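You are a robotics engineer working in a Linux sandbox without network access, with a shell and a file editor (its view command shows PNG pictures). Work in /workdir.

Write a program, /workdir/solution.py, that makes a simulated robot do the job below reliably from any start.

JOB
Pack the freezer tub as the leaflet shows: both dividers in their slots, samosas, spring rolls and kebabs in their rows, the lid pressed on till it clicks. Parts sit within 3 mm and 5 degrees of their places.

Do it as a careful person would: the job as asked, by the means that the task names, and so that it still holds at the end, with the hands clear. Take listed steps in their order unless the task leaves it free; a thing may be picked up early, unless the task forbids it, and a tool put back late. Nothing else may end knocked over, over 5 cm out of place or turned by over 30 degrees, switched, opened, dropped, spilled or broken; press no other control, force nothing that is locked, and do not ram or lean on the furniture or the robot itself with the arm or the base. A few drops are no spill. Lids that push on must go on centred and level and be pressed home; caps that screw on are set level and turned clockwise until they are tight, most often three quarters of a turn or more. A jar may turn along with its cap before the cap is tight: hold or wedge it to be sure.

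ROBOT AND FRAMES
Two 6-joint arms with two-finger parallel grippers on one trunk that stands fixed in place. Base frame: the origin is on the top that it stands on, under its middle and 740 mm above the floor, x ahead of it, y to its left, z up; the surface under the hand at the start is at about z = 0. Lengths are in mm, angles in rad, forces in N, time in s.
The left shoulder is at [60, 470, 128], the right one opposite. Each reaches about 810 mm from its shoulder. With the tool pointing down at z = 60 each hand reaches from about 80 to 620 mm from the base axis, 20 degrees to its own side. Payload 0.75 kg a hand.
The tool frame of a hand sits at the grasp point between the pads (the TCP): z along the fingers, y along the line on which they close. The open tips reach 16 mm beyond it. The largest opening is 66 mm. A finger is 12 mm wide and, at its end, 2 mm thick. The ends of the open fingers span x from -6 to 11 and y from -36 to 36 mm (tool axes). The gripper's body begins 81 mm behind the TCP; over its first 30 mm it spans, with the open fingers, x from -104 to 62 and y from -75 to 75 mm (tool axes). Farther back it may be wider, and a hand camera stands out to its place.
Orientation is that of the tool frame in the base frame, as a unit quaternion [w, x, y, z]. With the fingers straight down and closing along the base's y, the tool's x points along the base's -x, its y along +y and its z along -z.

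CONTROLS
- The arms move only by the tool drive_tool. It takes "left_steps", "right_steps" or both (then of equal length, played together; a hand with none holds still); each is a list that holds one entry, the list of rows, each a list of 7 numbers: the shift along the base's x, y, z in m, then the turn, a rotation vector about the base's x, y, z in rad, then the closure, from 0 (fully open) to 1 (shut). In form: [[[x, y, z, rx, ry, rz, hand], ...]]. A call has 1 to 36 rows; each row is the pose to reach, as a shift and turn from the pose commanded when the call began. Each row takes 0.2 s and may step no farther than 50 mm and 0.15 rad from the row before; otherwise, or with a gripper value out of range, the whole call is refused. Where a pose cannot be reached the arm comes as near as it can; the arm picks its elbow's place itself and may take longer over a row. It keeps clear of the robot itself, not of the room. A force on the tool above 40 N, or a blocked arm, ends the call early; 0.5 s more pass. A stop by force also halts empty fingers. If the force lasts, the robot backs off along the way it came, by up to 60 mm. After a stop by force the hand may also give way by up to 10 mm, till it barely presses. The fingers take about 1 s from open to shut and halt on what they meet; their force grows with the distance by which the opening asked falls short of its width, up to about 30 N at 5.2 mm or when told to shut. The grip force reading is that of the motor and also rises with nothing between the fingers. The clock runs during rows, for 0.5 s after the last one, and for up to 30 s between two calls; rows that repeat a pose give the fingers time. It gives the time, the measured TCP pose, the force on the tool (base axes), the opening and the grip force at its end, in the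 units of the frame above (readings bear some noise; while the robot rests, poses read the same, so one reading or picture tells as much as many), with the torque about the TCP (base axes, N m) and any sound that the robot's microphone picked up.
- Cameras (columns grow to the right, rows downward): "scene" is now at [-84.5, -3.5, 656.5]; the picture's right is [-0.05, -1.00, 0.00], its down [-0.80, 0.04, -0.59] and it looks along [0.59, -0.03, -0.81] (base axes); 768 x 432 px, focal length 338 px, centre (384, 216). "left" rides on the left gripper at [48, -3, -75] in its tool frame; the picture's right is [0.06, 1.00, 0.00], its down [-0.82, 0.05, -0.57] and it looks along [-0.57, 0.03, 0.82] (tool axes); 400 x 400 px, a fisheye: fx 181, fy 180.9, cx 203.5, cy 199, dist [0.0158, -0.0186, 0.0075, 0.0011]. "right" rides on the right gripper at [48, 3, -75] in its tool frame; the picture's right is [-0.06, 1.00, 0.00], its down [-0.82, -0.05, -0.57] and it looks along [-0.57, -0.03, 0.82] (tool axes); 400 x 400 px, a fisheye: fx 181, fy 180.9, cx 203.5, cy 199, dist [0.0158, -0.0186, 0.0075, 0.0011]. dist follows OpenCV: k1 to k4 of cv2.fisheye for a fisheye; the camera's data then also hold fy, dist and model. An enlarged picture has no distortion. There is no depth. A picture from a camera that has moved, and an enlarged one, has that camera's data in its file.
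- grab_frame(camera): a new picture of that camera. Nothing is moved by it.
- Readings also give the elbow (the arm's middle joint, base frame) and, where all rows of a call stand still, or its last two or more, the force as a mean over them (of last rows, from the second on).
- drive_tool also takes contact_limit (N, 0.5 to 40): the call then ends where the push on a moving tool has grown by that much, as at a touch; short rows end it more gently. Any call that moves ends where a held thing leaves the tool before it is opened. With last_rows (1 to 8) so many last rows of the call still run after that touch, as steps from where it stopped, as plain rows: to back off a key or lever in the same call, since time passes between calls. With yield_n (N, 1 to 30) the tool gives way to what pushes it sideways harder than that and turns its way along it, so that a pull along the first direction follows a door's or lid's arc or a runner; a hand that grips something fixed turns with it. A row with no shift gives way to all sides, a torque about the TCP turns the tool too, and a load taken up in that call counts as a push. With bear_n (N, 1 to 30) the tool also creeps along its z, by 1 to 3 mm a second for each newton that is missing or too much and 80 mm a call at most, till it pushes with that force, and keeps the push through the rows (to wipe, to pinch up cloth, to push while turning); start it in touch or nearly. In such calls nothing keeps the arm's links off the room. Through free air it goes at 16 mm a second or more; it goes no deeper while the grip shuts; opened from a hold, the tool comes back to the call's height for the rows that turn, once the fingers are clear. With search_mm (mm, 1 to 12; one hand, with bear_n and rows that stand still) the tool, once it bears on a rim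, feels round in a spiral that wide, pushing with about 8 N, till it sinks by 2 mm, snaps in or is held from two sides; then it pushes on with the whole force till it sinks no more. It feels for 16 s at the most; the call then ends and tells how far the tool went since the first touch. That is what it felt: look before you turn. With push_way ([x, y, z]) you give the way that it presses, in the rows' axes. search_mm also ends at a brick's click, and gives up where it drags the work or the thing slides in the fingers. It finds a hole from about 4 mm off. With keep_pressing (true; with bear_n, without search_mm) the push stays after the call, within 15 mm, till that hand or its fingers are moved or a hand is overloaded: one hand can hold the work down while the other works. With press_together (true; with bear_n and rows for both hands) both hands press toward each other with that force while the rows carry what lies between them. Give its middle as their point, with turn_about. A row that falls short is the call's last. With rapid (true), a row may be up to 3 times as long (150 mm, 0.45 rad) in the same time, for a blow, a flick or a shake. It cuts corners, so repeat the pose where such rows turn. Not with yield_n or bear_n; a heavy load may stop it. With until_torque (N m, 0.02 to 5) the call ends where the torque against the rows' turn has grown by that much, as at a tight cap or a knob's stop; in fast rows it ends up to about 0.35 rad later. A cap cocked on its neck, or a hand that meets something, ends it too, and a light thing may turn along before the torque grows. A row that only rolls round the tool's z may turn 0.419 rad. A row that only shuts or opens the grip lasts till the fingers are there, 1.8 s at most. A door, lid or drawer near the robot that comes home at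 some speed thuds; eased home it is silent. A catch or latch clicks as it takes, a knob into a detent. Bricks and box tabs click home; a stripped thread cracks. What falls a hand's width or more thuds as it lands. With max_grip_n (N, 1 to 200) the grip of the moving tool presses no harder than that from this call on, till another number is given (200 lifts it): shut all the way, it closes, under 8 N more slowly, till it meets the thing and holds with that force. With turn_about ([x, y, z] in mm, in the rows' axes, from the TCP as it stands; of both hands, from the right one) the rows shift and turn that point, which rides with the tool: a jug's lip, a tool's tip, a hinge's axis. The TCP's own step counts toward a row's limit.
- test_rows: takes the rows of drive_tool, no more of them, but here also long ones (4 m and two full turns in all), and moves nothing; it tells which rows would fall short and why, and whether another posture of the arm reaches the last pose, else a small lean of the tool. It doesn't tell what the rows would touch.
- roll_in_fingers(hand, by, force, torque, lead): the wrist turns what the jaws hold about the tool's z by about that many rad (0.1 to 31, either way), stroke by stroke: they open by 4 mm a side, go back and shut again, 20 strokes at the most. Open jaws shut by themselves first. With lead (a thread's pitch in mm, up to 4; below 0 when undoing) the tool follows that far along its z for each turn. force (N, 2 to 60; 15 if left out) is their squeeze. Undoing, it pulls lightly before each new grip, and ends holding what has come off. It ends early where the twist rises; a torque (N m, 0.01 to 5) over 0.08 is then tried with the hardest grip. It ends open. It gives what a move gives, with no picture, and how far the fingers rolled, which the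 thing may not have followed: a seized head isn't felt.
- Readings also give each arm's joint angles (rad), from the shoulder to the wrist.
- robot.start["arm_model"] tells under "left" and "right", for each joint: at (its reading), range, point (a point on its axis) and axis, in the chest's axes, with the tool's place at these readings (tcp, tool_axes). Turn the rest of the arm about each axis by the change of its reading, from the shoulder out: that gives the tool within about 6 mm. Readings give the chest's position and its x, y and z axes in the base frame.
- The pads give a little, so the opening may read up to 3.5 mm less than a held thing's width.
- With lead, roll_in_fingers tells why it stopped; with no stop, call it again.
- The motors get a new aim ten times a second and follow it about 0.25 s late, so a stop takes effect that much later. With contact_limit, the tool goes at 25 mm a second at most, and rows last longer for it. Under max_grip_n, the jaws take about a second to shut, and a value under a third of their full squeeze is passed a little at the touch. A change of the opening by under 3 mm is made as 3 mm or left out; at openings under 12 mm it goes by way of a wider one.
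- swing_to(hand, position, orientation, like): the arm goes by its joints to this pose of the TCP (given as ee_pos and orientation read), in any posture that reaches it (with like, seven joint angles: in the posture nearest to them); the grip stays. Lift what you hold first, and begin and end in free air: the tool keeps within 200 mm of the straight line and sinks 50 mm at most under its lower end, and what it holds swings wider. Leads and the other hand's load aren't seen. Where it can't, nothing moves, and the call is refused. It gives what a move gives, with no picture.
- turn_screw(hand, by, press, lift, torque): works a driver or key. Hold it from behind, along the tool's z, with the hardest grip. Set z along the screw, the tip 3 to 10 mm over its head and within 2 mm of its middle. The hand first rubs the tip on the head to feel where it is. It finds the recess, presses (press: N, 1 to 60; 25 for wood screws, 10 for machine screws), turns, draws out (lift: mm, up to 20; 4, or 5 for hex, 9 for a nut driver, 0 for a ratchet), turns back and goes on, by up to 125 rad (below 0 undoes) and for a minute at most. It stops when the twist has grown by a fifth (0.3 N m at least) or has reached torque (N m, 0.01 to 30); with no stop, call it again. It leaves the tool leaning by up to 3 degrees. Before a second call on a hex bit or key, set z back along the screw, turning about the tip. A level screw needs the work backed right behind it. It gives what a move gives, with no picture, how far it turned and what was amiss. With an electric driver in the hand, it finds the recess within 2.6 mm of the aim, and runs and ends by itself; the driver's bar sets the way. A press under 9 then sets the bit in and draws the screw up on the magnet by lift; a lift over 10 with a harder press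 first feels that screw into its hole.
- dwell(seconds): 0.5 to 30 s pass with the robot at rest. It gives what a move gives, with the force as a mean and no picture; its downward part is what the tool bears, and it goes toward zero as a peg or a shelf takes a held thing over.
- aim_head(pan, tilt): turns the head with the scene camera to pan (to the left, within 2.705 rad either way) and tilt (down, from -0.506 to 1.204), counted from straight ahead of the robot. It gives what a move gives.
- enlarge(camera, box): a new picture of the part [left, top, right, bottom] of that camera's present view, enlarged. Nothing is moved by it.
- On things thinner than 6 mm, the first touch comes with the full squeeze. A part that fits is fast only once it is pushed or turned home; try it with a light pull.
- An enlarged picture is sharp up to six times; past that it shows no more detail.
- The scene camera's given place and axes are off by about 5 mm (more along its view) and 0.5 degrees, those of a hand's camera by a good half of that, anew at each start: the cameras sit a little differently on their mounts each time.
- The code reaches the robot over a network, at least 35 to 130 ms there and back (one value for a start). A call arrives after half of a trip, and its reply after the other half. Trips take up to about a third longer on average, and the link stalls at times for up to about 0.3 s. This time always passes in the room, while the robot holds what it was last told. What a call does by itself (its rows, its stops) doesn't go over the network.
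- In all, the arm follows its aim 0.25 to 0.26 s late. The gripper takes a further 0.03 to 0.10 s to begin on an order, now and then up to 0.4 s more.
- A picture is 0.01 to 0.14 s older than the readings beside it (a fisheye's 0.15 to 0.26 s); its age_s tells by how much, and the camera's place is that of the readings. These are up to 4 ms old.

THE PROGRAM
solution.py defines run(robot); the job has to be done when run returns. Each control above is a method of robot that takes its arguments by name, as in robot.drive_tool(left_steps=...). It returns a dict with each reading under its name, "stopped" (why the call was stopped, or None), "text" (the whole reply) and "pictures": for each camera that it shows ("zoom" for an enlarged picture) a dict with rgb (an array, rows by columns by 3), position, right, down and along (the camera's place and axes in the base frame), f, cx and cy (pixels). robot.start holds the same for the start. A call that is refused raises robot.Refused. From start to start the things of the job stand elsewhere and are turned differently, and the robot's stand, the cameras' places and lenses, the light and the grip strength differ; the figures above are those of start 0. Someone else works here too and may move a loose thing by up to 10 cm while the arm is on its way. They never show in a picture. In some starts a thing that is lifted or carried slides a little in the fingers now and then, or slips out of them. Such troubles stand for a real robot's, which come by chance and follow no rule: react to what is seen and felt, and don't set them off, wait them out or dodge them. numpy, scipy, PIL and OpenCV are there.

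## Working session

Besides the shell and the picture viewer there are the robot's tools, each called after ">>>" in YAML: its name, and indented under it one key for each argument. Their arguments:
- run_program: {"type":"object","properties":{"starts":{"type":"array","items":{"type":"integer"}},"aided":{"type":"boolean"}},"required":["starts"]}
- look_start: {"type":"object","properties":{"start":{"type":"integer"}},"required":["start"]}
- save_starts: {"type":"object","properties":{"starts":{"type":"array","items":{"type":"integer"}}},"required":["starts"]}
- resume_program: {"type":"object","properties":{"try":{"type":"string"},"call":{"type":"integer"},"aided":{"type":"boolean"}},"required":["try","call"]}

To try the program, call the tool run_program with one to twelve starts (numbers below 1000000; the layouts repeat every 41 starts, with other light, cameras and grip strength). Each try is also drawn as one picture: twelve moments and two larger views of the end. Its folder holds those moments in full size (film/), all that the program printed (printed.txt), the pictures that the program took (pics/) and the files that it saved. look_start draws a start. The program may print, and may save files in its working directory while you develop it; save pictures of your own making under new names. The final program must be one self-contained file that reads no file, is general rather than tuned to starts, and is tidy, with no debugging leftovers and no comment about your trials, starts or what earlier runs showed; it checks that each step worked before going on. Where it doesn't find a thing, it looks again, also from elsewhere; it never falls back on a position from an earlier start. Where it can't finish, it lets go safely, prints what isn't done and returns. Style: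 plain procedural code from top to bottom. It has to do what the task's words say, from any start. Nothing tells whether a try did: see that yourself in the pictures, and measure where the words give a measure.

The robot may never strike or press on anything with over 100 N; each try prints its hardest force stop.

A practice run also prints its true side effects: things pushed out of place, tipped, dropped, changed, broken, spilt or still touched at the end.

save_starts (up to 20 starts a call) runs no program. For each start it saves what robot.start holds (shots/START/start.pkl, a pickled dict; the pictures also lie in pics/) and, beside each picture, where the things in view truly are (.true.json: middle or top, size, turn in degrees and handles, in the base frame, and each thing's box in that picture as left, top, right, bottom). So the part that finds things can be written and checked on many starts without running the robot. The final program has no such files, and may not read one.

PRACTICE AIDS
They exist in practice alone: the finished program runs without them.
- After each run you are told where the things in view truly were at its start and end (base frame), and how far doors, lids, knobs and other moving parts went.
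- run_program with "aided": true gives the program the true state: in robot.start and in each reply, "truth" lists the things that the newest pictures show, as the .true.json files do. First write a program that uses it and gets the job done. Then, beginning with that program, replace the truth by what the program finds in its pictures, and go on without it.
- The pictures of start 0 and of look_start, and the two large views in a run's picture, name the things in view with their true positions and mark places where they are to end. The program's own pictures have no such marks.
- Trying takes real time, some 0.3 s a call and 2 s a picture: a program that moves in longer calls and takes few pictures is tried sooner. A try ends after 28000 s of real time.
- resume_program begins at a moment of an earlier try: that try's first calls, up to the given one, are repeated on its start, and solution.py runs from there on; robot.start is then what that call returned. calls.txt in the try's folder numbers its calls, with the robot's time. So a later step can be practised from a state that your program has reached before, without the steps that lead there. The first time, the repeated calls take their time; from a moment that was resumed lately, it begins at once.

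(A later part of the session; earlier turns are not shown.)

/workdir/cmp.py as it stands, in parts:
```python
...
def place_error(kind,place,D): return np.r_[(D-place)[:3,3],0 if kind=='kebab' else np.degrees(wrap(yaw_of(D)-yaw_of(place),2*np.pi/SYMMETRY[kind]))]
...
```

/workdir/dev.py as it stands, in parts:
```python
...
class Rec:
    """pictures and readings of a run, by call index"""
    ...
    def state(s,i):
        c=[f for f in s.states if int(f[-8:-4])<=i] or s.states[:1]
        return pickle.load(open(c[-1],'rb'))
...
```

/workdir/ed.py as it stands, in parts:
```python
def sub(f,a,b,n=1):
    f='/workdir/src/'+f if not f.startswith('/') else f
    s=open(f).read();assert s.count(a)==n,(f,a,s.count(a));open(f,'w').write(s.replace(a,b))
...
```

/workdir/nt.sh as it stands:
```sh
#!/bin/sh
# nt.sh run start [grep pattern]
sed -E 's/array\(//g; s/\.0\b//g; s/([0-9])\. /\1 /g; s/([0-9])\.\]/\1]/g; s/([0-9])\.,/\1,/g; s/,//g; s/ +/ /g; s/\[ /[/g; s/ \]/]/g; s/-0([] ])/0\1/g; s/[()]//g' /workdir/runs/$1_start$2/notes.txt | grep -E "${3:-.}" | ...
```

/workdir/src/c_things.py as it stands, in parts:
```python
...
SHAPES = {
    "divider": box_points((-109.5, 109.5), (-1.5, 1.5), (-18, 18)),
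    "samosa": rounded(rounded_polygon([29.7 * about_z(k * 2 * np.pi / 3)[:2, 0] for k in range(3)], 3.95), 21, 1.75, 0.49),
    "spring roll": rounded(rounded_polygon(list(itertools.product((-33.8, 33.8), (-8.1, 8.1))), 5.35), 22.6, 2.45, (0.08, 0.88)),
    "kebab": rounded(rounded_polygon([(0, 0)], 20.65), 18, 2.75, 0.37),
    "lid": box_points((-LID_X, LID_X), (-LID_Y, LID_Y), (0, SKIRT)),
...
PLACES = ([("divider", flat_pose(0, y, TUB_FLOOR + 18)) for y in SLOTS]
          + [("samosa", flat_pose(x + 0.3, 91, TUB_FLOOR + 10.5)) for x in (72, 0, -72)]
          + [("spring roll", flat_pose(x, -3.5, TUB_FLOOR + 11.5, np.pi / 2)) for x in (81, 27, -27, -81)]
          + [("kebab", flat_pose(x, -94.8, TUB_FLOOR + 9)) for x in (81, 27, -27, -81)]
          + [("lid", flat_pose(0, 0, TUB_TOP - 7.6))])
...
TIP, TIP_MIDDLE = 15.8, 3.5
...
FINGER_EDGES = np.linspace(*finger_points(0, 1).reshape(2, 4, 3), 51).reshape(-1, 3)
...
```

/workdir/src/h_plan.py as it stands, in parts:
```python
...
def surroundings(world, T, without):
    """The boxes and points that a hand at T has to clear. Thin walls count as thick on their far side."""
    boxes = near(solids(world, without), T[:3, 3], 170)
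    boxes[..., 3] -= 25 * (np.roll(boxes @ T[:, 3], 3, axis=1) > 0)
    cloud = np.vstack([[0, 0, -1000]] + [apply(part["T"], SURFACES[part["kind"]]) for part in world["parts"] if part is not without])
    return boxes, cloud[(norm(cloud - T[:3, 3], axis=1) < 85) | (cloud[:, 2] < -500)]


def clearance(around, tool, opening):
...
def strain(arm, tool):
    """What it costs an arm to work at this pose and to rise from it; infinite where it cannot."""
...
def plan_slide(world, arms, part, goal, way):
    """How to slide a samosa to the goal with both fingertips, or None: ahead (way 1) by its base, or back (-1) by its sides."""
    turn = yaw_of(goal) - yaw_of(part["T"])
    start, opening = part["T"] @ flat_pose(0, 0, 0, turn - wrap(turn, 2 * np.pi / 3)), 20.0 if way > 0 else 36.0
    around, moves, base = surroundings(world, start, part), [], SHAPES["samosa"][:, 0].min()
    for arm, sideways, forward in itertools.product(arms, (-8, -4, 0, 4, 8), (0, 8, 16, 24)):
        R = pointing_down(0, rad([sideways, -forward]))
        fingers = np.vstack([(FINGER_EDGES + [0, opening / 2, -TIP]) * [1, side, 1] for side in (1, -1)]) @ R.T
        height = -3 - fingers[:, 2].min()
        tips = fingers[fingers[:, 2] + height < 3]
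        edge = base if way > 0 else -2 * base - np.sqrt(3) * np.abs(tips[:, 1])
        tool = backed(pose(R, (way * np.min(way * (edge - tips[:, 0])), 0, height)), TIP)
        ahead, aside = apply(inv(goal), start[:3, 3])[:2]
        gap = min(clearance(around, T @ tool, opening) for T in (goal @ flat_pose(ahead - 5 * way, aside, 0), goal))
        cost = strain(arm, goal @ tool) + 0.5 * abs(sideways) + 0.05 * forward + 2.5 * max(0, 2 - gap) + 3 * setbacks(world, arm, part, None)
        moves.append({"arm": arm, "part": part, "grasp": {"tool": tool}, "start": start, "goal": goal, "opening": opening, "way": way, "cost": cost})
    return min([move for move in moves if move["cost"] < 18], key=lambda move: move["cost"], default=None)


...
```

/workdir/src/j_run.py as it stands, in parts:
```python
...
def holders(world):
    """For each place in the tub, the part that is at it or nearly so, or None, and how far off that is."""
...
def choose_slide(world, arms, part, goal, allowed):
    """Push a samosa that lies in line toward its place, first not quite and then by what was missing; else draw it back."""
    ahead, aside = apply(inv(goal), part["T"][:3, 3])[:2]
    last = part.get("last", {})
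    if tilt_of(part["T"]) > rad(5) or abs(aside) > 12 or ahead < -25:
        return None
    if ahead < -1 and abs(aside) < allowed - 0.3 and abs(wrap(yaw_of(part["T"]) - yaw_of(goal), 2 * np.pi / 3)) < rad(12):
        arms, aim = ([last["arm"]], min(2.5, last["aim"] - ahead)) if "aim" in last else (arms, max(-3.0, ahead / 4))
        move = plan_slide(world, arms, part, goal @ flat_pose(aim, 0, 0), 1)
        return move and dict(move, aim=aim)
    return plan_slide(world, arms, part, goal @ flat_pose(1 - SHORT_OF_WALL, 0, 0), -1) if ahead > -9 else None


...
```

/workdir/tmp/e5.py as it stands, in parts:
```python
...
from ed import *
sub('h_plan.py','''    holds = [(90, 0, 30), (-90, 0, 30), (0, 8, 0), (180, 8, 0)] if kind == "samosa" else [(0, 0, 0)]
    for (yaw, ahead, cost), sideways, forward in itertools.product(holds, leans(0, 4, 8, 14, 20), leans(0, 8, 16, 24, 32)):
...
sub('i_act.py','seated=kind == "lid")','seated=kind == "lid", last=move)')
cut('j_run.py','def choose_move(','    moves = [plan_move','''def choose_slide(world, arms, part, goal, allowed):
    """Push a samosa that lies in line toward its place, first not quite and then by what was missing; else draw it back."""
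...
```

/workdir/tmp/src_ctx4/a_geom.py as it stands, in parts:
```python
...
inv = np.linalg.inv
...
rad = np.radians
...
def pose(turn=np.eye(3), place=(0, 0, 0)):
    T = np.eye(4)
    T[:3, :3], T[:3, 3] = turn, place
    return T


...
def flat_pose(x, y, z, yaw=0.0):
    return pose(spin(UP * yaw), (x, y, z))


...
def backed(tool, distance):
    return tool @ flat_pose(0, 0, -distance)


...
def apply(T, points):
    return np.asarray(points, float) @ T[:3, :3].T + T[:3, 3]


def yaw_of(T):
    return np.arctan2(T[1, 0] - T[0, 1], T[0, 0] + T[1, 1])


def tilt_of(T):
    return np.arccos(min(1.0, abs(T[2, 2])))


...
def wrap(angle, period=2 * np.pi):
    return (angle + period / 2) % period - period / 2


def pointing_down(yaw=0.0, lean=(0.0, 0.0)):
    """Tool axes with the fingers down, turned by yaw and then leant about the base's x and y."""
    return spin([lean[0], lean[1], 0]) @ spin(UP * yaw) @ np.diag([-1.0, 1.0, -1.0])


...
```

```bash
cd /workdir && cat > t40.py <<'E'
from dev import *
R=Rec('runs/021_start11')
print([s[-8:-4] for s in R.states])
for i in (230,):
    arms,world=R.state(i)
    world.setdefault('failures',[])
    part=holders(world)[2][0]
    goal=world['tub']@PLACES[2][1]
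    print(place_error('samosa',PLACES[2][1],inv(world['tub'])@part['T']),np.degrees(tilt_of(part['T'])),part.get('last'), world['tub'][:3,3],np.degrees(yaw_of(world['tub'])))
    goal=goal@flat_pose(-14,0,0);way=-1
    turn = yaw_of(goal) - yaw_of(part["T"])
    start, opening = part["T"] @ flat_pose(0, 0, 0, turn - wrap(turn, 2 * np.pi / 3)), 20.0 if way > 0 else 36.0
    around, moves, base = surroundings(world, start, part), [], SHAPES["samosa"][:, 0].min()
    for arm, sideways, forward in itertools.product(arms, (-4, 0, 4), (0, 8, 16, 24)):
        Rr = pointing_down(0, rad([sideways, -forward]))
        fingers = np.vstack([(FINGER_EDGES + [0, opening / 2, -TIP]) * [1, side, 1] for side in (1, -1)]) @ Rr.T
        height = -3 - fingers[:, 2].min()
        tips = fingers[fingers[:, 2] + height < 3]
        edge = base if way > 0 else -2 * base - np.sqrt(3) * np.abs(tips[:, 1])
        tool = backed(pose(Rr, (way * np.min(way * (edge - tips[:, 0])), 0, height)), TIP)
        ahead, aside = apply(inv(goal), start[:3, 3])[:2]
        gap = [clearance(around, T @ tool, opening) for T in (goal @ flat_pose(ahead - 5 * way, aside, 0), goal)]
        print(arm['name'],sideways,forward,np.round(gap,1),strain(arm,goal@tool),tool[:3,3])
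E
python t40.py
```

```text
['0107', '0136', '0163', '0188', '0208', '0226', '0229', '0232', '0235', '0238', '0241', '0244', '0247', '0250', '0253']
[ 3.57 -1.46 -0.48 -3.31] 5.7070839387892525 None [ 411.59 -106.59   12.  ] -0.0523362616385085
left -4 0 [1.4 4.3] inf [15.38  1.1  14.13]
left -4 8 [4.4 3.6] inf [13.52  1.1  15.15]
left -4 16 [3.7 3. ] inf [11.52  1.09 15.84]
left -4 24 [3.  1.9] 0.8300604965235627 [ 9.54  1.07 16.18]
left 0 0 [1.8 6. ] inf [14.98  0.   12.8 ]
left 0 8 [4.1 5.6] inf [13.56  0.   13.83]
left 0 16 [4.1 4.8] inf [11.94  0.   14.53]
left 0 24 [2.9 4. ] inf [10.19  0.   14.89]
left 4 0 [1.4 4.2] inf [15.38 -1.1  14.13]
left 4 8 [2.2 3.6] inf [13.52 -1.1  15.15]
left 4 16 [2.1 2.9] inf [11.52 -1.09 15.84]
left 4 24 [1.5 2.2] inf [ 9.54 -1.07 16.18]
right -4 0 [1.4 4.3] inf [15.38  1.1  14.13]
right -4 8 [4.4 3.6] inf [13.52  1.1  15.15]
right -4 16 [3.7 3. ] inf [11.52  1.09 15.84]
right -4 24 [3.  1.9] 0.9602064154670638 [ 9.54  1.07 16.18]
right 0 0 [1.8 6. ] inf [14.98  0.   12.8 ]
right 0 8 [4.1 5.6] inf [13.56  0.   13.83]
right 0 16 [4.1 4.8] inf [11.94  0.   14.53]
right 0 24 [2.9 4. ] 0.49731409237666047 [10.19  0.   14.89]
right 4 0 [1.4 4.2] inf [15.38 -1.1  14.13]
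right 4 8 [2.2 3.6] inf [13.52 -1.1  15.15]
right 4 16 [2.1 2.9] 0.6928037713983659 [11.52 -1.09 15.84]
right 4 24 [1.5 2.2] 0.25479129984782156 [ 9.54 -1.07 16.18]
```

```bash
cd /workdir && ./nt.sh 021 11 '= 2|MOVE 2|pushed' | head -12; cp -r src tmp/src_ctx5; python - <<'E'
from ed import *
sub('j_run.py','if tilt_of(part["T"]) > rad(5) or','if tilt_of(part["T"]) > rad(12) or')
sub('h_plan.py','(-8, -4, 0, 4, 8), (0, 8, 16, 24)):','(-8, -4, 0, 4, 8), (0, 8, 16, 24, 30)):')
E
./build.sh cmp.py tap.py
```

```text
 163 MOVE 2 samosa left from [386.4 193.7 22.7] cost 5.62 drop 4 lean 24.33
 188 = 2 true [-15.7 -1.8 0.5 0] 0 scene [-16.4 -1.2 0.1 0.4] 1
 188 MOVE 2 samosa right from [466.5 -18.5 26.6] cost 1.33 drop None lean 16 push
 198 pushed [0.4 0.4 1.6 0.3 0.1 0.1]
 208 = 2 true [2.2 -2.7 0.5 1] 0 scene [2.2 -1.2 0.1 1.3] 0.93
 208 MOVE 2 samosa right from [485.1 -18.5 26.6] cost 26.4 drop 2 lean 16 aside
 226 = 2 true [2.7 -3 0.5 -4] 0 scene [3.5 -1.4 -0.4 -3] 1
 226 MOVE 2 samosa none
 229 = 2 true [2.7 -3 0.5 -4] 0 scene [3.6 -1.5 -0.5 -3.3] 1
 229 MOVE 2 samosa none
 232 = 2 true [2.7 -3 0.5 -4] 0 scene [3.5 -1.3 -0.4 -2.5] 1
 232 MOVE 2 samosa none
```

>>> run_program:
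  starts: [11,52,42,44,46,57]
  aided: true

```text
start 11: the program ran to its end; ended at 649 s after 386 calls; force stops 0; side effects: none; picture: runs/023_start11/film.png
truly, at the start (base frame, mm): freezer tub middle [402.0, -108.0, 33.0], turned -90.0 degrees; teal divider middle [245.0, -108.0, 38.0], turned -90.0 degrees; teal divider middle [205.0, -108.0, 38.0], turned -90.0 degrees; samosa middle [157.0, 329.0, 14.0], turned -98.0 degrees; samosa middle [539.0, 208.0, 13.0], turned -35.0 degrees; samosa middle [375.0, 186.0, 23.0], turned 146.0 degrees; spring roll middle [480.0, 298.0, 24.0], turned -97.0 degrees; spring roll middle [363.0, 300.0, 24.0], turned 128.0 degrees; spring roll middle [245.0, 302.0, 24.0], turned 63.0 degrees; spring roll middle [183.0, 81.0, 24.0], turned 116.0 degrees; kebab middle [465.0, 87.0, 21.0], turned -90.0 degrees; kebab middle [355.0, 88.0, 21.0], turned -44.0 degrees; kebab middle [131.0, -16.0, 9.0], turned -121.0 degrees; kebab middle [256.0, 158.0, 21.0], turned 112.0 degrees; clear lid middle [310.0, -416.0, 27.0], turned 92.0 degrees; teal t-shirt middle [495.0, 556.0, 28.0], its own corners (two of the hem, then the upper outer ends) [[558.0, 538.0, 2.0], [529.0, 625.0, 2.0], [499.0, 652.0, 1.0], [539.0, 474.0, 1.0]], the middle of its top edge [395.0, 577.0, 2.0], 20% lying open
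truly, at the end (base frame, mm): freezer tub middle [401.0, -108.0, 33.0], turned -90.0 degrees; teal divider middle [383.0, -161.0, 54.0], turned -180.0 degrees; teal divider middle [401.0, -59.0, 34.0], turned -180.0 degrees; samosa middle [396.0, -10.0, 27.0], turned 30.0 degrees; samosa middle [325.0, -24.0, 27.0], turned 151.0 degrees; samosa middle [469.0, -25.0, 27.0], turned 151.0 degrees; spring roll middle [480.0, 298.0, 24.0], turned -97.0 degrees; spring roll middle [363.0, 300.0, 24.0], turned 128.0 degrees; spring roll middle [245.0, 302.0, 24.0], turned 63.0 degrees; spring roll middle [481.0, -110.0, 28.0], turned 90.0 degrees; kebab middle [465.0, 87.0, 21.0], turned -90.0 degrees; kebab middle [355.0, 88.0, 21.0], turned -44.0 degrees; kebab middle [131.0, -16.0, 9.0], turned -121.0 degrees; kebab middle [256.0, 158.0, 21.0], turned 112.0 degrees; clear lid middle [310.0, -416.0, 27.0], turned 92.0 degrees; yellow napkin middle [386.0, -694.0, 18.0], its own corners [[355.0, -717.0, 1.0], [272.0, -658.0, 13.0], [461.0, -722.0, 18.0], [483.0, -760.0, 1.0]], 20% lying open
tries 12423110000000 worst (321.2, 13) (2.0, 13)
The tub is packed and closed.
calls 387 pics 118 cpu 32

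start 52: the program ran to its end; ended at 837 s after 512 calls; force stops 0; side effects: none; picture: runs/023_start52/film.png
truly, at the start (base frame, mm): freezer tub middle [402.0, -108.0, 33.0], turned -90.0 degrees; teal divider middle [245.0, -108.0, 38.0], turned -90.0 degrees; teal divider middle [205.0, -108.0, 38.0], turned -90.0 degrees; samosa middle [157.0, 329.0, 14.0], turned -98.0 degrees; samosa middle [539.0, 208.0, 13.0], turned -35.0 degrees; samosa middle [375.0, 186.0, 23.0], turned 146.0 degrees; spring roll middle [480.0, 298.0, 24.0], turned -97.0 degrees; spring roll middle [363.0, 300.0, 24.0], turned 128.0 degrees; spring roll middle [245.0, 302.0, 24.0], turned 63.0 degrees; spring roll middle [183.0, 81.0, 24.0], turned 116.0 degrees; kebab middle [465.0, 87.0, 21.0], turned -90.0 degrees; kebab middle [355.0, 88.0, 21.0], turned -44.0 degrees; kebab middle [131.0, -16.0, 9.0], turned -121.0 degrees; kebab middle [256.0, 158.0, 21.0], turned 112.0 degrees; clear lid middle [310.0, -416.0, 27.0], turned 92.0 degrees; yellow napkin middle [386.0, -694.0, 18.0], its own corners [[355.0, -717.0, 1.0], [272.0, -658.0, 13.0], [461.0, -722.0, 18.0], [483.0, -760.0, 1.0]], 20% lying open
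truly, at the end (base frame, mm): freezer tub middle [402.0, -79.0, 33.0], turned -90.0 degrees; teal divider middle [403.0, -135.0, 34.0], turned -180.0 degrees; teal divider middle [403.0, -30.0, 34.0], turned -180.0 degrees; samosa middle [410.0, 13.0, 27.0], turned -90.0 degrees; samosa middle [326.0, 5.0, 27.0], turned 150.0 degrees; samosa middle [483.0, 12.0, 27.0], turned -90.0 degrees; spring roll middle [480.0, 298.0, 24.0], turned -97.0 degrees; spring roll middle [363.0, 300.0, 24.0], turned 128.0 degrees; spring roll middle [245.0, 302.0, 24.0], turned 63.0 degrees; spring roll middle [484.0, -83.0, 28.0], turned 90.0 degrees; kebab middle [465.0, 87.0, 21.0], turned -90.0 degrees; kebab middle [355.0, 88.0, 21.0], turned -44.0 degrees; kebab middle [131.0, -16.0, 9.0], turned -121.0 degrees; kebab middle [256.0, 158.0, 21.0], turned 112.0 degrees; clear lid middle [310.0, -416.0, 27.0], turned 92.0 degrees; yellow napkin middle [386.0, -694.0, 18.0], its own corners [[355.0, -717.0, 1.0], [272.0, -658.0, 13.0], [461.0, -722.0, 18.0], [483.0, -760.0, 1.0]], 20% lying open
tries 11633110000000 worst (349.3, 13) (2.0, 13)
The tub is packed and closed.
calls 513 pics 152 cpu 30

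start 42: the program ran to its end; ended at 520 s after 319 calls; force stops 0; side effects: none; picture: runs/023_start42/film.png
truly, at the start (base frame, mm): freezer tub middle [402.0, -8.0, 33.0], turned -90.0 degrees; teal divider middle [245.0, -8.0, 38.0], turned -90.0 degrees; teal divider middle [205.0, -8.0, 38.0], turned -90.0 degrees; samosa middle [136.0, 288.0, 11.0], turned 169.0 degrees; samosa middle [517.0, 362.0, 23.0], turned -157.0 degrees; samosa middle [513.0, 268.0, 23.0], turned 149.0 degrees; spring roll middle [435.0, 380.0, 24.0], turned -87.0 degrees; spring roll middle [365.0, 380.0, 24.0], turned -94.0 degrees; spring roll middle [279.0, 332.0, 24.0], turned -106.0 degrees; spring roll middle [165.0, 164.0, 20.0], turned 136.0 degrees; kebab middle [482.0, 170.0, 21.0], turned 137.0 degrees; kebab middle [385.0, 187.0, 21.0], turned -20.0 degrees; kebab middle [140.0, 75.0, 9.0], turned 149.0 degrees; kebab middle [282.0, 206.0, 21.0], turned -99.0 degrees; clear lid middle [340.0, -339.0, 27.0], turned 14.0 degrees; yellow napkin middle [386.0, -594.0, 18.0], its own corners [[355.0, -617.0, 1.0], [272.0, -558.0, 13.0], [461.0, -622.0, 18.0], [483.0, -660.0, 1.0]], 20% lying open
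truly, at the end (base frame, mm): freezer tub middle [361.0, -43.0, 33.0], turned -98.0 degrees; teal divider middle [256.0, -11.0, 55.0], turned -76.0 degrees; teal divider middle [369.0, 6.0, 34.0], turned -8.0 degrees; samosa middle [136.0, 288.0, 11.0], turned 169.0 degrees; samosa middle [517.0, 362.0, 23.0], turned -157.0 degrees; samosa middle [513.0, 268.0, 23.0], turned 149.0 degrees; spring roll middle [435.0, 380.0, 24.0], turned -87.0 degrees; spring roll middle [365.0, 380.0, 24.0], turned -94.0 degrees; spring roll middle [279.0, 332.0, 24.0], turned -106.0 degrees; spring roll middle [164.0, 164.0, 19.0], turned 136.0 degrees; kebab middle [482.0, 170.0, 21.0], turned 137.0 degrees; kebab middle [385.0, 187.0, 21.0], turned -20.0 degrees; kebab middle [140.0, 75.0, 9.0], turned 149.0 degrees; kebab middle [282.0, 206.0, 21.0], turned -99.0 degrees; clear lid middle [340.0, -339.0, 27.0], turned 14.0 degrees; yellow napkin middle [386.0, -594.0, 18.0], its own corners [[355.0, -617.0, 1.0], [272.0, -558.0, 13.0], [461.0, -622.0, 18.0], [483.0, -660.0, 1.0]], 20% lying open
tries 111000000000000 worst (354.6, 5) (68.0, 13)
Not done: divider, samosa, samosa, samosa, spring roll, spring roll, spring roll, spring roll, kebab, kebab, kebab, kebab, lid
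calls 320 pics 128 cpu 25

start 44: the program ran to its end; ended at 639 s after 390 calls; force stops 0; side effects: none; picture: runs/023_start44/film.png
truly, at the start (base frame, mm): freezer tub middle [405.0, -145.0, 33.0], turned -90.0 degrees; teal divider middle [245.0, -108.0, 38.0], turned -90.0 degrees; teal divider middle [205.0, -108.0, 38.0], turned -90.0 degrees; samosa middle [224.0, 210.0, 23.0], turned 124.0 degrees; samosa middle [359.0, 211.0, 23.0], turned -4.0 degrees; samosa middle [453.0, 176.0, 23.0], turned -86.0 degrees; spring roll middle [486.0, 302.0, 24.0], turned 110.0 degrees; spring roll middle [365.0, 305.0, 24.0], turned 166.0 degrees; spring roll middle [295.0, 280.0, 24.0], turned -88.0 degrees; spring roll middle [133.0, 273.0, 12.0], turned -118.0 degrees; kebab middle [465.0, 87.0, 21.0], turned -90.0 degrees; kebab middle [385.0, 87.0, 21.0], turned -20.0 degrees; kebab middle [135.0, 152.0, 9.0], turned -115.0 degrees; kebab middle [137.0, 45.0, 9.0], turned 170.0 degrees; clear lid middle [305.0, -446.0, 27.0], turned 85.0 degrees; yellow napkin middle [386.0, -694.0, 18.0], its own corners [[355.0, -717.0, 1.0], [272.0, -658.0, 13.0], [461.0, -722.0, 18.0], [483.0, -760.0, 1.0]], 20% lying open
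truly, at the end (base frame, mm): freezer tub middle [405.0, -146.0, 33.0], turned -90.0 degrees; teal divider middle [404.0, -97.0, 34.0], turned -180.0 degrees; teal divider middle [405.0, -201.0, 34.0], turned -180.0 degrees; samosa middle [402.0, -47.0, 27.0], turned 30.0 degrees; samosa middle [329.0, -48.0, 27.0], turned 30.0 degrees; samosa middle [485.0, -53.0, 27.0], turned -90.0 degrees; spring roll middle [486.0, 302.0, 24.0], turned 110.0 degrees; spring roll middle [365.0, 305.0, 24.0], turned 166.0 degrees; spring roll middle [486.0, -147.0, 28.0], turned 90.0 degrees; spring roll middle [133.0, 273.0, 12.0], turned -118.0 degrees; kebab middle [465.0, 87.0, 21.0], turned -90.0 degrees; kebab middle [385.0, 87.0, 21.0], turned -20.0 degrees; kebab middle [135.0, 152.0, 9.0], turned -115.0 degrees; kebab middle [137.0, 45.0, 9.0], turned 170.0 degrees; clear lid middle [305.0, -446.0, 27.0], turned 86.0 degrees; yellow napkin middle [386.0, -694.0, 18.0], its own corners [[355.0, -717.0, 1.0], [272.0, -658.0, 13.0], [461.0, -722.0, 18.0], [483.0, -760.0, 1.0]], 20% lying open
tries 11421210000000 worst (333.4, 12) (4.0, 13)
The tub is packed and closed.
calls 391 pics 112 cpu 22

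start 46: the program ran to its end; ended at 711 s after 441 calls; force stops 0; side effects: none; picture: runs/023_start46/film.png
truly, at the start (base frame, mm): freezer tub middle [402.0, -58.0, 33.0], turned -90.0 degrees; teal divider middle [245.0, -58.0, 38.0], turned -90.0 degrees; teal divider middle [205.0, -58.0, 38.0], turned -90.0 degrees; samosa middle [139.0, 337.0, 11.0], turned -31.0 degrees; samosa middle [538.0, 282.0, 13.0], turned 46.0 degrees; samosa middle [381.0, 238.0, 23.0], turned -61.0 degrees; spring roll middle [435.0, 330.0, 24.0], turned -87.0 degrees; spring roll middle [365.0, 330.0, 24.0], turned -94.0 degrees; spring roll middle [119.0, 160.0, 12.0], turned -155.0 degrees; spring roll middle [231.0, 370.0, 24.0], turned 81.0 degrees; kebab middle [465.0, 137.0, 21.0], turned -90.0 degrees; kebab middle [345.0, 153.0, 21.0], turned -11.0 degrees; kebab middle [233.0, 270.0, 21.0], turned 172.0 degrees; kebab middle [145.0, 22.0, 9.0], turned -31.0 degrees; clear lid middle [325.0, -396.0, 27.0], turned 10.0 degrees; yellow napkin middle [386.0, -644.0, 18.0], its own corners [[355.0, -667.0, 1.0], [272.0, -608.0, 13.0], [461.0, -672.0, 18.0], [483.0, -710.0, 1.0]], 20% lying open
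truly, at the end (base frame, mm): freezer tub middle [403.0, -56.0, 33.0], turned -90.0 degrees; teal divider middle [404.0, -112.0, 34.0], turned 180.0 degrees; teal divider middle [403.0, -8.0, 34.0], turned 0.0 degrees; samosa middle [57.0, 305.0, 11.0], turned -23.0 degrees; samosa middle [399.0, 29.0, 27.0], turned 151.0 degrees; samosa middle [483.0, 34.0, 27.0], turned -90.0 degrees; spring roll middle [435.0, 330.0, 24.0], turned -87.0 degrees; spring roll middle [365.0, 330.0, 24.0], turned -94.0 degrees; spring roll middle [119.0, 160.0, 12.0], turned -155.0 degrees; spring roll middle [231.0, 370.0, 24.0], turned 81.0 degrees; kebab middle [465.0, 137.0, 21.0], turned -90.0 degrees; kebab middle [345.0, 153.0, 21.0], turned -11.0 degrees; kebab middle [233.0, 270.0, 21.0], turned 172.0 degrees; kebab middle [145.0, 22.0, 9.0], turned -31.0 degrees; clear lid middle [325.0, -396.0, 27.0], turned 10.0 degrees; yellow napkin middle [386.0, -644.0, 18.0], its own corners [[355.0, -667.0, 1.0], [272.0, -608.0, 13.0], [461.0, -672.0, 18.0], [483.0, -710.0, 1.0]], 20% lying open
tries 113311000000000 worst (392.6, 5) (80.0, 13)
Not done: samosa, spring roll, spring roll, spring roll, spring roll, kebab, kebab, kebab, kebab, lid
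calls 442 pics 155 cpu 77

start 57: the program ran to its end; ended at 636 s after 387 calls; force stops 0; side effects: none; picture: runs/023_start57/film.png
truly, at the start (base frame, mm): freezer tub middle [402.0, -108.0, 33.0], turned -90.0 degrees; teal divider middle [245.0, -108.0, 38.0], turned -90.0 degrees; teal divider middle [205.0, -108.0, 38.0], turned -90.0 degrees; samosa middle [106.0, -70.0, 11.0], turned 68.0 degrees; samosa middle [383.0, 186.0, 23.0], turned 163.0 degrees; samosa middle [543.0, 181.0, 14.0], turned 105.0 degrees; spring roll middle [435.0, 280.0, 24.0], turned -87.0 degrees; spring roll middle [535.0, 286.0, 20.0], turned 30.0 degrees; spring roll middle [287.0, 339.0, 21.0], turned -73.0 degrees; spring roll middle [130.0, 205.0, 12.0], turned -92.0 degrees; kebab middle [503.0, 71.0, 21.0], turned -93.0 degrees; kebab middle [403.0, 84.0, 21.0], turned -64.0 degrees; kebab middle [183.0, 311.0, 21.0], turned -53.0 degrees; kebab middle [297.0, 195.0, 21.0], turned 95.0 degrees; clear lid middle [350.0, -400.0, 27.0], turned 0.0 degrees; teal t-shirt middle [495.0, 556.0, 28.0], its own corners (two of the hem, then the upper outer ends) [[558.0, 538.0, 2.0], [529.0, 625.0, 2.0], [499.0, 652.0, 1.0], [539.0, 474.0, 1.0]], the middle of its top edge [395.0, 577.0, 2.0], 20% lying open
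truly, at the end (base frame, mm): freezer tub middle [405.0, -105.0, 33.0], turned -90.0 degrees; teal divider middle [404.0, -161.0, 34.0], turned 180.0 degrees; teal divider middle [405.0, -56.0, 34.0], turned 180.0 degrees; samosa middle [472.0, -7.0, 27.0], turned 28.0 degrees; samosa middle [402.0, -20.0, 27.0], turned 151.0 degrees; samosa middle [329.0, -22.0, 27.0], turned 150.0 degrees; spring roll middle [435.0, 280.0, 24.0], turned -87.0 degrees; spring roll middle [535.0, 286.0, 20.0], turned 30.0 degrees; spring roll middle [287.0, 340.0, 21.0], turned -73.0 degrees; spring roll middle [485.0, -110.0, 28.0], turned -90.0 degrees; kebab middle [503.0, 71.0, 21.0], turned -93.0 degrees; kebab middle [403.0, 84.0, 21.0], turned -64.0 degrees; kebab middle [183.0, 311.0, 21.0], turned -53.0 degrees; kebab middle [297.0, 195.0, 21.0], turned 95.0 degrees; clear lid middle [350.0, -400.0, 27.0], turned 0.0 degrees; yellow napkin middle [386.0, -694.0, 18.0], its own corners [[355.0, -717.0, 1.0], [272.0, -658.0, 13.0], [461.0, -722.0, 18.0], [483.0, -760.0, 1.0]], 20% lying open
tries 11322110000000 worst (300.1, 13) (90.0, 13)
The tub is packed and closed.
calls 388 pics 108 cpu 23
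```

```bash
cd /workdir && ./nt.sh 023 11 . 200 | head -90
```

```text
 41 left calibrated 0.82 tub moved [0 0] [1.3 -0.3 0.1 -2.8 2.5 -0.2]
 72 right calibrated 0.81 tub moved [0 0] [0.4 0.2 -0.3 0.1 -0.8 2.3]
 75 MOVE 0 divider right from [215.4 -107.7 38] cost 0 drop 0 lean 0
 78 seen 1 [0.7 -0.3 0.4 0 0.1 -0.4]
 82 again 0.96 [-0.6 -4.1 2.9 0 0.3 0.4]
 83 approach [0 0.3 0.2 0.1 0 0.1]
 84 gripped 1.9 of 3 30.8
 87 held 1 [0 -0.4 0 0.2 0 0.2] 1.9
 87 tub 0.94 [0 0.2 -0.4 0 0.1 0]
 91 hover [-0.3 -0.3 0.7 -0.1 0.1 0.2] [1 49 62 0 0] [402 -108 -90]
 95 tub 0.98 [-0.2 -0.8 0.1 0 0 -0.1]
 95 ends [-106.3 -0.6 28.4] [103.7 -0.2 28.3] [0 49 51 0 0] [401 -109 -90]
 96 down [0.1 -0.2 -0.2 0.1 -0.1 0] [0.2 0.3 4.7] [1 49 22 0 0] [401 -108 -90]
 101 tub 1 [-0.4 -0.6 0 0 0 0]
 101 inspect 0.96 [0 0.3 1.9 0.1 0 0.2]
 108 = 0 true [1 0 0 0] 0 scene [0 0 0 0] 0.78
 108 MOVE 1 divider right from [257.5 -107.6 38] cost 0 drop 0 lean 0
 111 seen 1 [-1.2 -0.1 -0.4 0 -0.1 0]
 114 again 0.96 [-0.6 -3.2 2.8 0 0.3 0.2]
 116 approach [-0.4 -0.1 0 0 0.2 0.1]
 117 gripped 1.9 of 3 31.6
 119 STOPPED stopped in row 18 right hand: the held thing left the tool; the commanded pose is now the measured one
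 119 SHORT []
 131 = 1 true [-16 -2 20 0] 11 scene [11.5 -5.4 4 3.6] 0.82
 131 MOVE 1 divider right from [423.7 -168.2 38] cost 0 drop 0 lean 0
 134 seen 0.81 [-9.6 1.8 -3.4 -0.1 0 -2.9]
 138 again 0.85 [0 2.8 3.2 0 0 -0.8]
 141 approach [0.1 0.1 0.6 -0.2 -0.4 -0.1]
 142 gripped 1.9 of 3 30.8
 145 held 0.94 [0 -0.9 0 0 7.1 0] 1.9
 145 tub 0.97 [0.5 0.6 0.2 0.1 0.1 -0.2]
 149 hover [0.2 0.3 0.5 0.1 -0.2 -0.1] [-20 -56 80 0 4] [401 -108 -90]
 153 tub 0.96 [-0.4 1.2 0.3 0 0 0.2]
 153 ends [-104.3 -0.1 23.4] [105.7 -0.6 23.5] [-20 -55 63 0 4] [401 -108 -90]
 154 down [-0.8 -1.7 -0.6 -0.2 0.4 -0.2] [-1.1 -1.5 4.8] [-18 -54 42 0 11] [401 -108 -90]
 159 tub 0.97 [-0.1 0.5 0.3 0.1 0 0]
 159 inspect 0.91 [0 2.2 1.1 0 0 0.2]
 166 = 1 true [-18 2 20 0] 11 scene [0 0 0 0] 0.82
 166 MOVE 2 samosa right from [345.3 -702.2 10.5] cost 4.54 drop 2.5 lean 8.94
 168 seen 0.4 [1.5 0.2 -0.1 0.1 -0.1 -8.1]
 174 MOVE 2 samosa left from [388 195 22.6] cost 5.6 drop 4 lean 24.33
 177 seen 0.95 [0 0.1 1.3 -0.2 0.1 0.2]
 180 again 0.95 [0.4 0 -0.1 -0.4 0.2 -0.3]
 181 approach [-0.4 -0.1 1 -0.4 0 -0.1]
 182 gripped 50.2 of 52.3 4.2
 187 held 0.98 [-0.4 -0.3 -0.1 0 -0.8 -0.1] 50.2
 187 tub 0.74 [-1.7 0 0.7 0 -0.2 -0.1]
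 193 release [-1.8 -0.3 -1.2 -0.5 0.2 -0.2] tilt 1.26 [0 0.7 0.4]
 202 = 2 true [-14.8 -1.7 0.5 1] 0 scene [-14.2 -1.3 0.4 0.5] 1
 202 MOVE 2 samosa right from [468.6 -16.4 26.9] cost 1.25 drop None lean 16 push 1 -3
 205 seen 0.98 [-1.5 0.5 1.6 0.2 0.4 -0.1]
 206 tub 0.83 [-0.4 0.1 0.1 -0.4 -0.3 -0.3]
 209 again 0.96 [-2.3 -0.6 1.3 0.1 0.6 1.2]
 210 approach [-0.5 0.1 -0.7 -0.1 -0.2 0.2]
 212 pushed [0.1 -0.4 -1 -0.1 0.2 0]
 222 = 2 true [-3.8 -1.7 0.5 1] 0 scene [-1.7 -0.9 0.1 1.6] 1
 222 MOVE 2 samosa right from [481.1 -15.9 26.6] cost 1.3 drop None lean 16 push 1 -0.42
 225 seen 0.98 [-2.9 0.3 1.8 0.1 -0.1 -0.7]
 226 tub 0.83 [-0.3 0.3 -0.1 -0.3 -0.1 -0.3]
 229 again 1 [-2.6 0.3 1.5 0 0.3 0.3]
 231 approach [-0.6 0.3 -0.8 0.1 0.3 0]
 234 pushed [0.2 -0.1 -0.6 -0.2 0 0]
 244 = 2 true [-0.8 -1.7 0.5 1] 0 scene [0.6 -1 0.1 1.8] 0.97
 244 MOVE 3 samosa right from [345.3 -702.4 10.5] cost 1.68 drop 1 lean 8
 246 seen 0.33 [-1.2 -0.3 -1.2 0.1 -0.1 -0.9]
 252 MOVE 3 samosa left from [156.2 330 11.6] cost 1.54 drop 1 lean 8
 255 seen 1 [2.8 0.8 -1.1 -2.6 -7.2 0.4]
 258 again 1 [-0.3 0.2 0.4 -3 -7 -0.3]
 259 approach [-0.6 -0.1 -0.9 0.1 -0.1 0.1]
 260 gripped 50.2 of 52.38 3.7
 265 held 0.98 [0.6 0.9 -1.7 -0.9 -5.4 -0.2] 50.2
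 265 tub 0.8 [0 -0.6 0.2 -0.4 0 0.1]
 271 release [0.7 -0.4 1.2 0 0 0.1] tilt 5.01 [5.1 -7.3 2.7]
 280 = 3 true [-1.7 0.8 0.5 0] 0 scene [-1.3 0.3 0.4 0.2] 1
 280 MOVE 4 samosa right from [344.8 -702.2 10.5] cost 2 drop 1 lean 0
 283 seen 0.42 [0 -1 1.7 -0.1 -0.1 -7.1]
 290 LACKING samosa
 303 MOVE 4 samosa left from [542.1 198 19.8] cost 2.52 drop 2 lean 24 aside
 306 seen 0.98 [2.4 4.9 -4.5 -6.3 6.4 -4.9]
 309 again 1 [0.6 -0.3 -0.4 -6.4 5.5 2.2]
 313 approach [-0.5 -0.5 -1.2 0 0.1 -0.1]
 314 gripped 50.5 of 52.38 3.4
 320 held 1 [-1.4 -0.1 0.7 -0.6 4.3 -0.1] 50.5
 326 release [1 0.2 0.7 0 -0.1 -0.2] tilt 4.57 [0.1 2.7 -0.8]
 335 MOVE 4 samosa right from [119.3 41.8 10.5] cost 0.82 drop 1 lean 0
 338 seen 1 [-0.5 -0.3 0.7 -0.1 -0.1 0]
 341 again 1 [0.1 0 0.3 0 0 -0.2]
 343 approach [0 0.1 0 0 0.1 0]
 344 gripped 49.8 of 52.38 4.5
 348 held 0.96 [-0.2 0.6 -0.9 -0.2 0.4 0] 50.2
```

```bash
cd /workdir && ./nt.sh 023 42 . 200 | head -70
```

```text
 43 left calibrated 0.5 tub moved [-9.4 -28.6] [-1.4 1.5 -2.7 3.6 3.1 -0.3]
 73 left calibrated 0.85 tub moved [0 0] [-1.5 0.2 0.3 2.7 1.6 -0.4]
 103 right calibrated 0.84 tub moved [0 0] [1 0.2 -0.4 -3.4 -0.1 -1.9]
 106 MOVE 0 divider left from [212.1 -10.1 38] cost 0.52 drop 0 lean 0
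 109 seen 0.98 [-2.4 0.6 1.3 0 0.1 -0.2]
 112 again 1 [1.3 -0.3 0.6 0 0 0.2]
 113 approach [0.2 0.6 -0.7 0.1 0 0.2]
 114 gripped 1.9 of 3 20.5
 117 held 1 [0 0.6 0 -0.3 -0.9 0.5] 1.9
 117 tub 0.99 [-0.2 0.3 0.1 0.1 0 -0.1]
 124 hover [-0.2 -0.7 -0.8 0.1 -0.1 -0.1] [0 49 64 1 1] [393 -37 -90]
 128 tub 0.97 [1 0.4 -0.2 0 0 -0.1]
 128 ends [-107 2.4 21] [102.9 0.7 26.7] [-1 49 46 0 1] [393 -36 -90]
 129 down [0.4 -1 0.3 0 0.2 0.4] [3.2 -2.6 8.1] [-1 49 22 0 0] [393 -36 -90]
 134 tub 1 [0.1 0.6 -0.2 0.1 0.1 0]
 134 inspect 1 [0 -0.4 0.2 0 0 0.1]
 141 = 0 true [-1 0 0 0] 0 scene [0 0 0 0] 0.92
 141 MOVE 1 divider right from [252.6 -10.8 38] cost 0.01 drop 0 lean 0
 144 seen 1 [-1 -2.1 -0.9 0 -0.1 -0.3]
 147 again 0.96 [-0.7 -2.9 3.6 0 0.3 0.2]
 151 approach [-0.3 -1.2 -0.3 -0.2 0.1 -0.1]
 152 gripped 1.9 of 3 21
 155 held 0.98 [0 -0.4 0 0.2 2.2 -0.1] 1.9
 155 tub 0.97 [0.4 -0.3 -0.1 0.2 -0.1 -0.1]
 160 hover [0.2 -0.1 0.2 0 0 0.1] [2 -56 58 0 2] [393 -36 -90]
 164 tub 0.96 [1.3 0.2 -0.2 0.1 0 -0.3]
 164 ends [-103.9 -1.1 13.6] [104.4 0.3 39.9] [4 -56 45 0 8] [393 -36 -90]
 167 held 0.99 [0 0 0 0.2 0.3 0.2] 1.9
 167 tub 0.97 [-0.4 -0.6 -0.4 0 0 -0.1]
 169 hover [-0.4 0 -0.9 0 0.1 0.1] [3 -56 59 0 2] [393 -36 -90]
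 173 tub 0.97 [1.2 0.2 0 0.1 0 -0.2]
 173 ends [-104.8 -0.7 20.2] [104.3 -0.5 39.1] [4 -56 47 0 7] [393 -36 -90]
 176 held 1 [0 0 0 0 0.1 0.1] 1.9
 176 tub 0.97 [-0.3 -0.5 -0.3 0.1 -0.1 0]
 183 hover [-0.8 -0.8 1 -0.1 0.1 0] [4 -55 57 1 3] [393 -36 -90]
 187 tub 0.96 [2.7 0.4 -0.3 0.2 -0.1 -0.2]
 187 ends [-107.8 -0.8 21.1] [101.5 0.3 38.2] [3 -56 47 1 7] [393 -36 -90]
 190 held 0.99 [0 0 0 0.1 -1.6 -0.3] 1.9
 190 tub 0.98 [0.1 -0.4 -0.3 0.1 -0.1 -0.1]
 193 hover [0 0.5 -0.6 0.1 -0.1 0.2] [4 -56 58 0 2] [393 -36 -90]
 197 tub 0.96 [-2.1 -0.7 -0.2 0.1 0.1 -0.4]
 197 ends [-102.4 0.2 12.9] [105.2 0.2 44.5] [8 -55 46 0 10] [390 -37 -90]
 200 held 0.93 [0 0 0 0.1 1.6 -0.1] 1.9
 200 tub 0.87 [-2.8 -1.1 0.5 0.1 -0.1 -0.2]
 207 hover [-0.1 -0.6 0 0.3 -0.2 0.2] [5 -55 58 0 3] [390 -37 -90]
 211 tub 0.93 [-4.9 -1.3 -0.4 0.1 0.1 -0.6]
 211 ends [-101.5 -0.3 10.3] [105.6 1.4 45] [9 -56 44 0 10] [388 -37 -90]
 214 held 0.81 [0 0 0 0 1.5 0] 1.9
 214 tub 0.89 [-4.7 -1.4 -0.3 0.1 0.1 -0.6]
 217 hover [0.2 0.1 -0.5 0.1 0 0] [6 -56 57 0 3] [388 -37 -90]
 221 tub 0.87 [-6.5 -2.1 -0.8 0.2 0.1 -0.8]
 221 ends [-100.9 1.8 8.2] [105.9 0.7 45] [10.9 -53.8 42 0 11] [387 -38 -91]
 235 tubshare 0.61
 237 MOVE 1 divider right from [271.1 -12.4 38] cost 0 drop 0 lean 0
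 240 seen 0.5 [0.3 11.4 2 0 0 4.9]
 249 MOVE 1 divider right from [270.6 -12.6 38] cost 18.84 drop 0 lean 8
 252 seen 0.08 [0.1 -1.1 0.1 0 0 -1.4]
 259 MOVE 1 divider right from [270.7 -12.6 38] cost 21.94 drop 0 lean 8
 262 seen 0.08 [0.2 -1.7 0.2 0 0 -1.3]
 269 MOVE 1 divider right from [270.7 -12.6 38] cost 23.62 drop 0 lean 0
 272 seen 0.08 [-0.5 -1.3 0.2 0 0 -1.1]
 279 MOVE 1 divider right from [270.7 -12.6 38] cost 24.96 drop 0 lean 8
 282 seen 0.46 [2.2 8.6 0.5 0 0 4.5]
 289 MOVE 1 divider none
 292 MOVE 1 divider none
 295 MOVE 1 divider none
 298 MOVE 1 divider none
 301 MOVE 1 divider none
 304 MOVE 1 divider none
 307 MOVE 1 divider none
```

```bash
cd /workdir && ./nt.sh 023 52 'MOVE|=|calib|STOP|SOUND|pushed|release|ends|hover|LACK|tubshare' 150 | head -70
```

```text
 43 left calibrated 0.76 tub moved [2.7 30.3] [0.5 -0.1 -0.2 -2.6 2.6 -0.3]
 73 left calibrated 0.82 tub moved [0 0] [0.5 -0.2 0.5 -2.8 2 -0.2]
 104 right calibrated 0.87 tub moved [0 0] [-0.2 -0.1 0.1 0.1 -1.2 2.3]
 107 LACKING samosa
 107 MOVE 0 divider right from [210.2 -108.8 38] cost 0.57 drop 0 lean 0
 123 hover [-0.1 0 0.6 -0.1 0 0] [0 49 61 0 0] [405 -78 -90]
 127 ends [-106.1 -0.2 25.7] [103.9 -0.4 21.3] [0 50 46 0 2] [404 -79 -90]
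 140 = 0 true [0 0 0 0] 0 scene [0 0 0 0] 0.9
 140 MOVE 1 divider right from [253.3 -108.6 38] cost 0 drop 0 lean 0
 159 hover [-0.6 1.1 0.3 0.5 0.4 -0.1] [1 -57 64 0 0] [404 -78 -90]
 163 ends [-105.5 -0.5 24.1] [104.5 -0.4 24.6] [1 -55 47 0 1] [403 -79 -90]
 175 = 1 true [0 1 0 0] 0 scene [0 0 0 0] 0.94
 175 MOVE 2 samosa left from [386.6 192.4 22.6] cost 4.39 drop 4 lean 8.94
 190 release [-0.2 0.1 0.5 0.2 0 -0.2] tilt 0.15 [0.8 -1.4 0]
 199 = 2 true [-13.5 -2 0.5 0] 0 scene [-13.5 -2.1 0.3 0.4] 0.97
 199 MOVE 2 samosa left from [467.6 8.8 26.8] cost 9.4 drop 1 lean 8.94
 220 release [-1.1 0.5 2.6 0.1 0.1 0.2] tilt 1.36 [0.8 -1 0]
 229 = 2 true [-15.5 -1 0.5 0] 0 scene [-15.8 -1.9 0.3 0.2] 0.97
 229 MOVE 2 samosa left from [465.2 9.1 26.8] cost 7.12 drop 2.5 lean 16
 248 = 2 true [-15.5 -1.1 0.5 1] 0 scene [-16 -1.8 0.3 0.3] 0.93
 248 MOVE 2 samosa left from [465 9.1 26.8] cost 8 drop 4 lean 16
 269 release [0.5 -1.1 -0.1 -0.4 -0.2 -0.2] tilt 0.93 [-5.1 5.7 -0.9]
 278 = 2 true [-16.5 1 0.5 0] 0 scene [-17 0.3 0.3 0.3] 0.97
 278 MOVE 2 samosa right from [464.1 11.2 26.8] cost 3.41 drop None lean 30 push 1 -3
 292 pushed [0.1 -0.2 -1.6 0.1 0.5 0]
 302 = 2 true [-2.5 0 0.5 0] 0 scene [-2.7 0 0.3 0.1] 0.95
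 302 MOVE 2 samosa right from [477.9 10.8 26.8] cost 1.94 drop None lean 30 push 1 -0.28
 316 pushed [0.8 0.3 -0.3 0.3 0 -0.1]
 326 = 2 true [1.5 0 0.5 0] 0 scene [0.9 0 0.2 -0.8] 0.9
 326 MOVE 3 samosa left from [157.8 331 11.6] cost 2.5 drop 2 lean 24 aside
 342 release [-0.3 0.3 -0.1 0.4 0.1 -0.1] tilt 0.76 [0.2 0.4 -0.9]
 351 MOVE 3 samosa left from [120.5 37.9 10.4] cost 0.65 drop 1 lean 8
 368 release [0.2 0 0.1 0.1 0 0] tilt 0.69 [0.4 -1.3 1.2]
 377 = 3 true [-0.5 1 0.5 0] 0 scene [-1.9 0.7 0.3 0.4] 0.97
 377 MOVE 3 samosa left from [406.7 11.5 26.8] cost 0.65 drop 1 lean 8
 393 release [0 0.1 0.4 -0.1 -0.2 0] tilt 0.92 [-0.3 -0.7 -0.2]
 402 = 3 true [0.5 1 0.5 0] 0 scene [-0.4 0.6 0.3 0.1] 0.95
 402 MOVE 4 samosa left from [541.2 199.5 17.9] cost 1.83 drop 2 lean 24 aside
 419 release [-0.1 0.1 -0.1 0.5 0.1 0.1] tilt 2.87 [0 -1 -0.7]
 428 MOVE 4 samosa left from [118.3 38.7 10.5] cost 1.89 drop 2.5 lean 8
 449 release [1.3 -1.1 0.5 -0.3 -0.4 -0.2] tilt 0.54 [-3 6 -0.5]
 458 = 4 true [-1.8 0.3 0.5 1] 0 scene [-1.9 1 -0.1 1.2] 0.97
 458 MOVE 4 samosa left from [334.8 11.7 26.4] cost 3.88 drop 1 lean 4
 476 release [-0.5 0 0 0.1 0 0.1] tilt 0.49 [-1.1 2.1 -1.1]
 485 = 4 true [-0.7 -0.8 0.5 0] 0 scene [-0.7 -0.1 -0.1 0.3] 0.97
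 485 MOVE 5 spring roll right from [188.6 80.8 23.1] cost 1.93 drop 1 lean 8
 503 release [-0.3 0.2 -0.9 -0.2 0.4 -0.1] tilt 0.28 [-1.3 0.4 -0.6]
 512 = 5 true [1 -0.5 0.5 0] 0 scene [1.2 -1 -0.3 -0.4] 0.97
```

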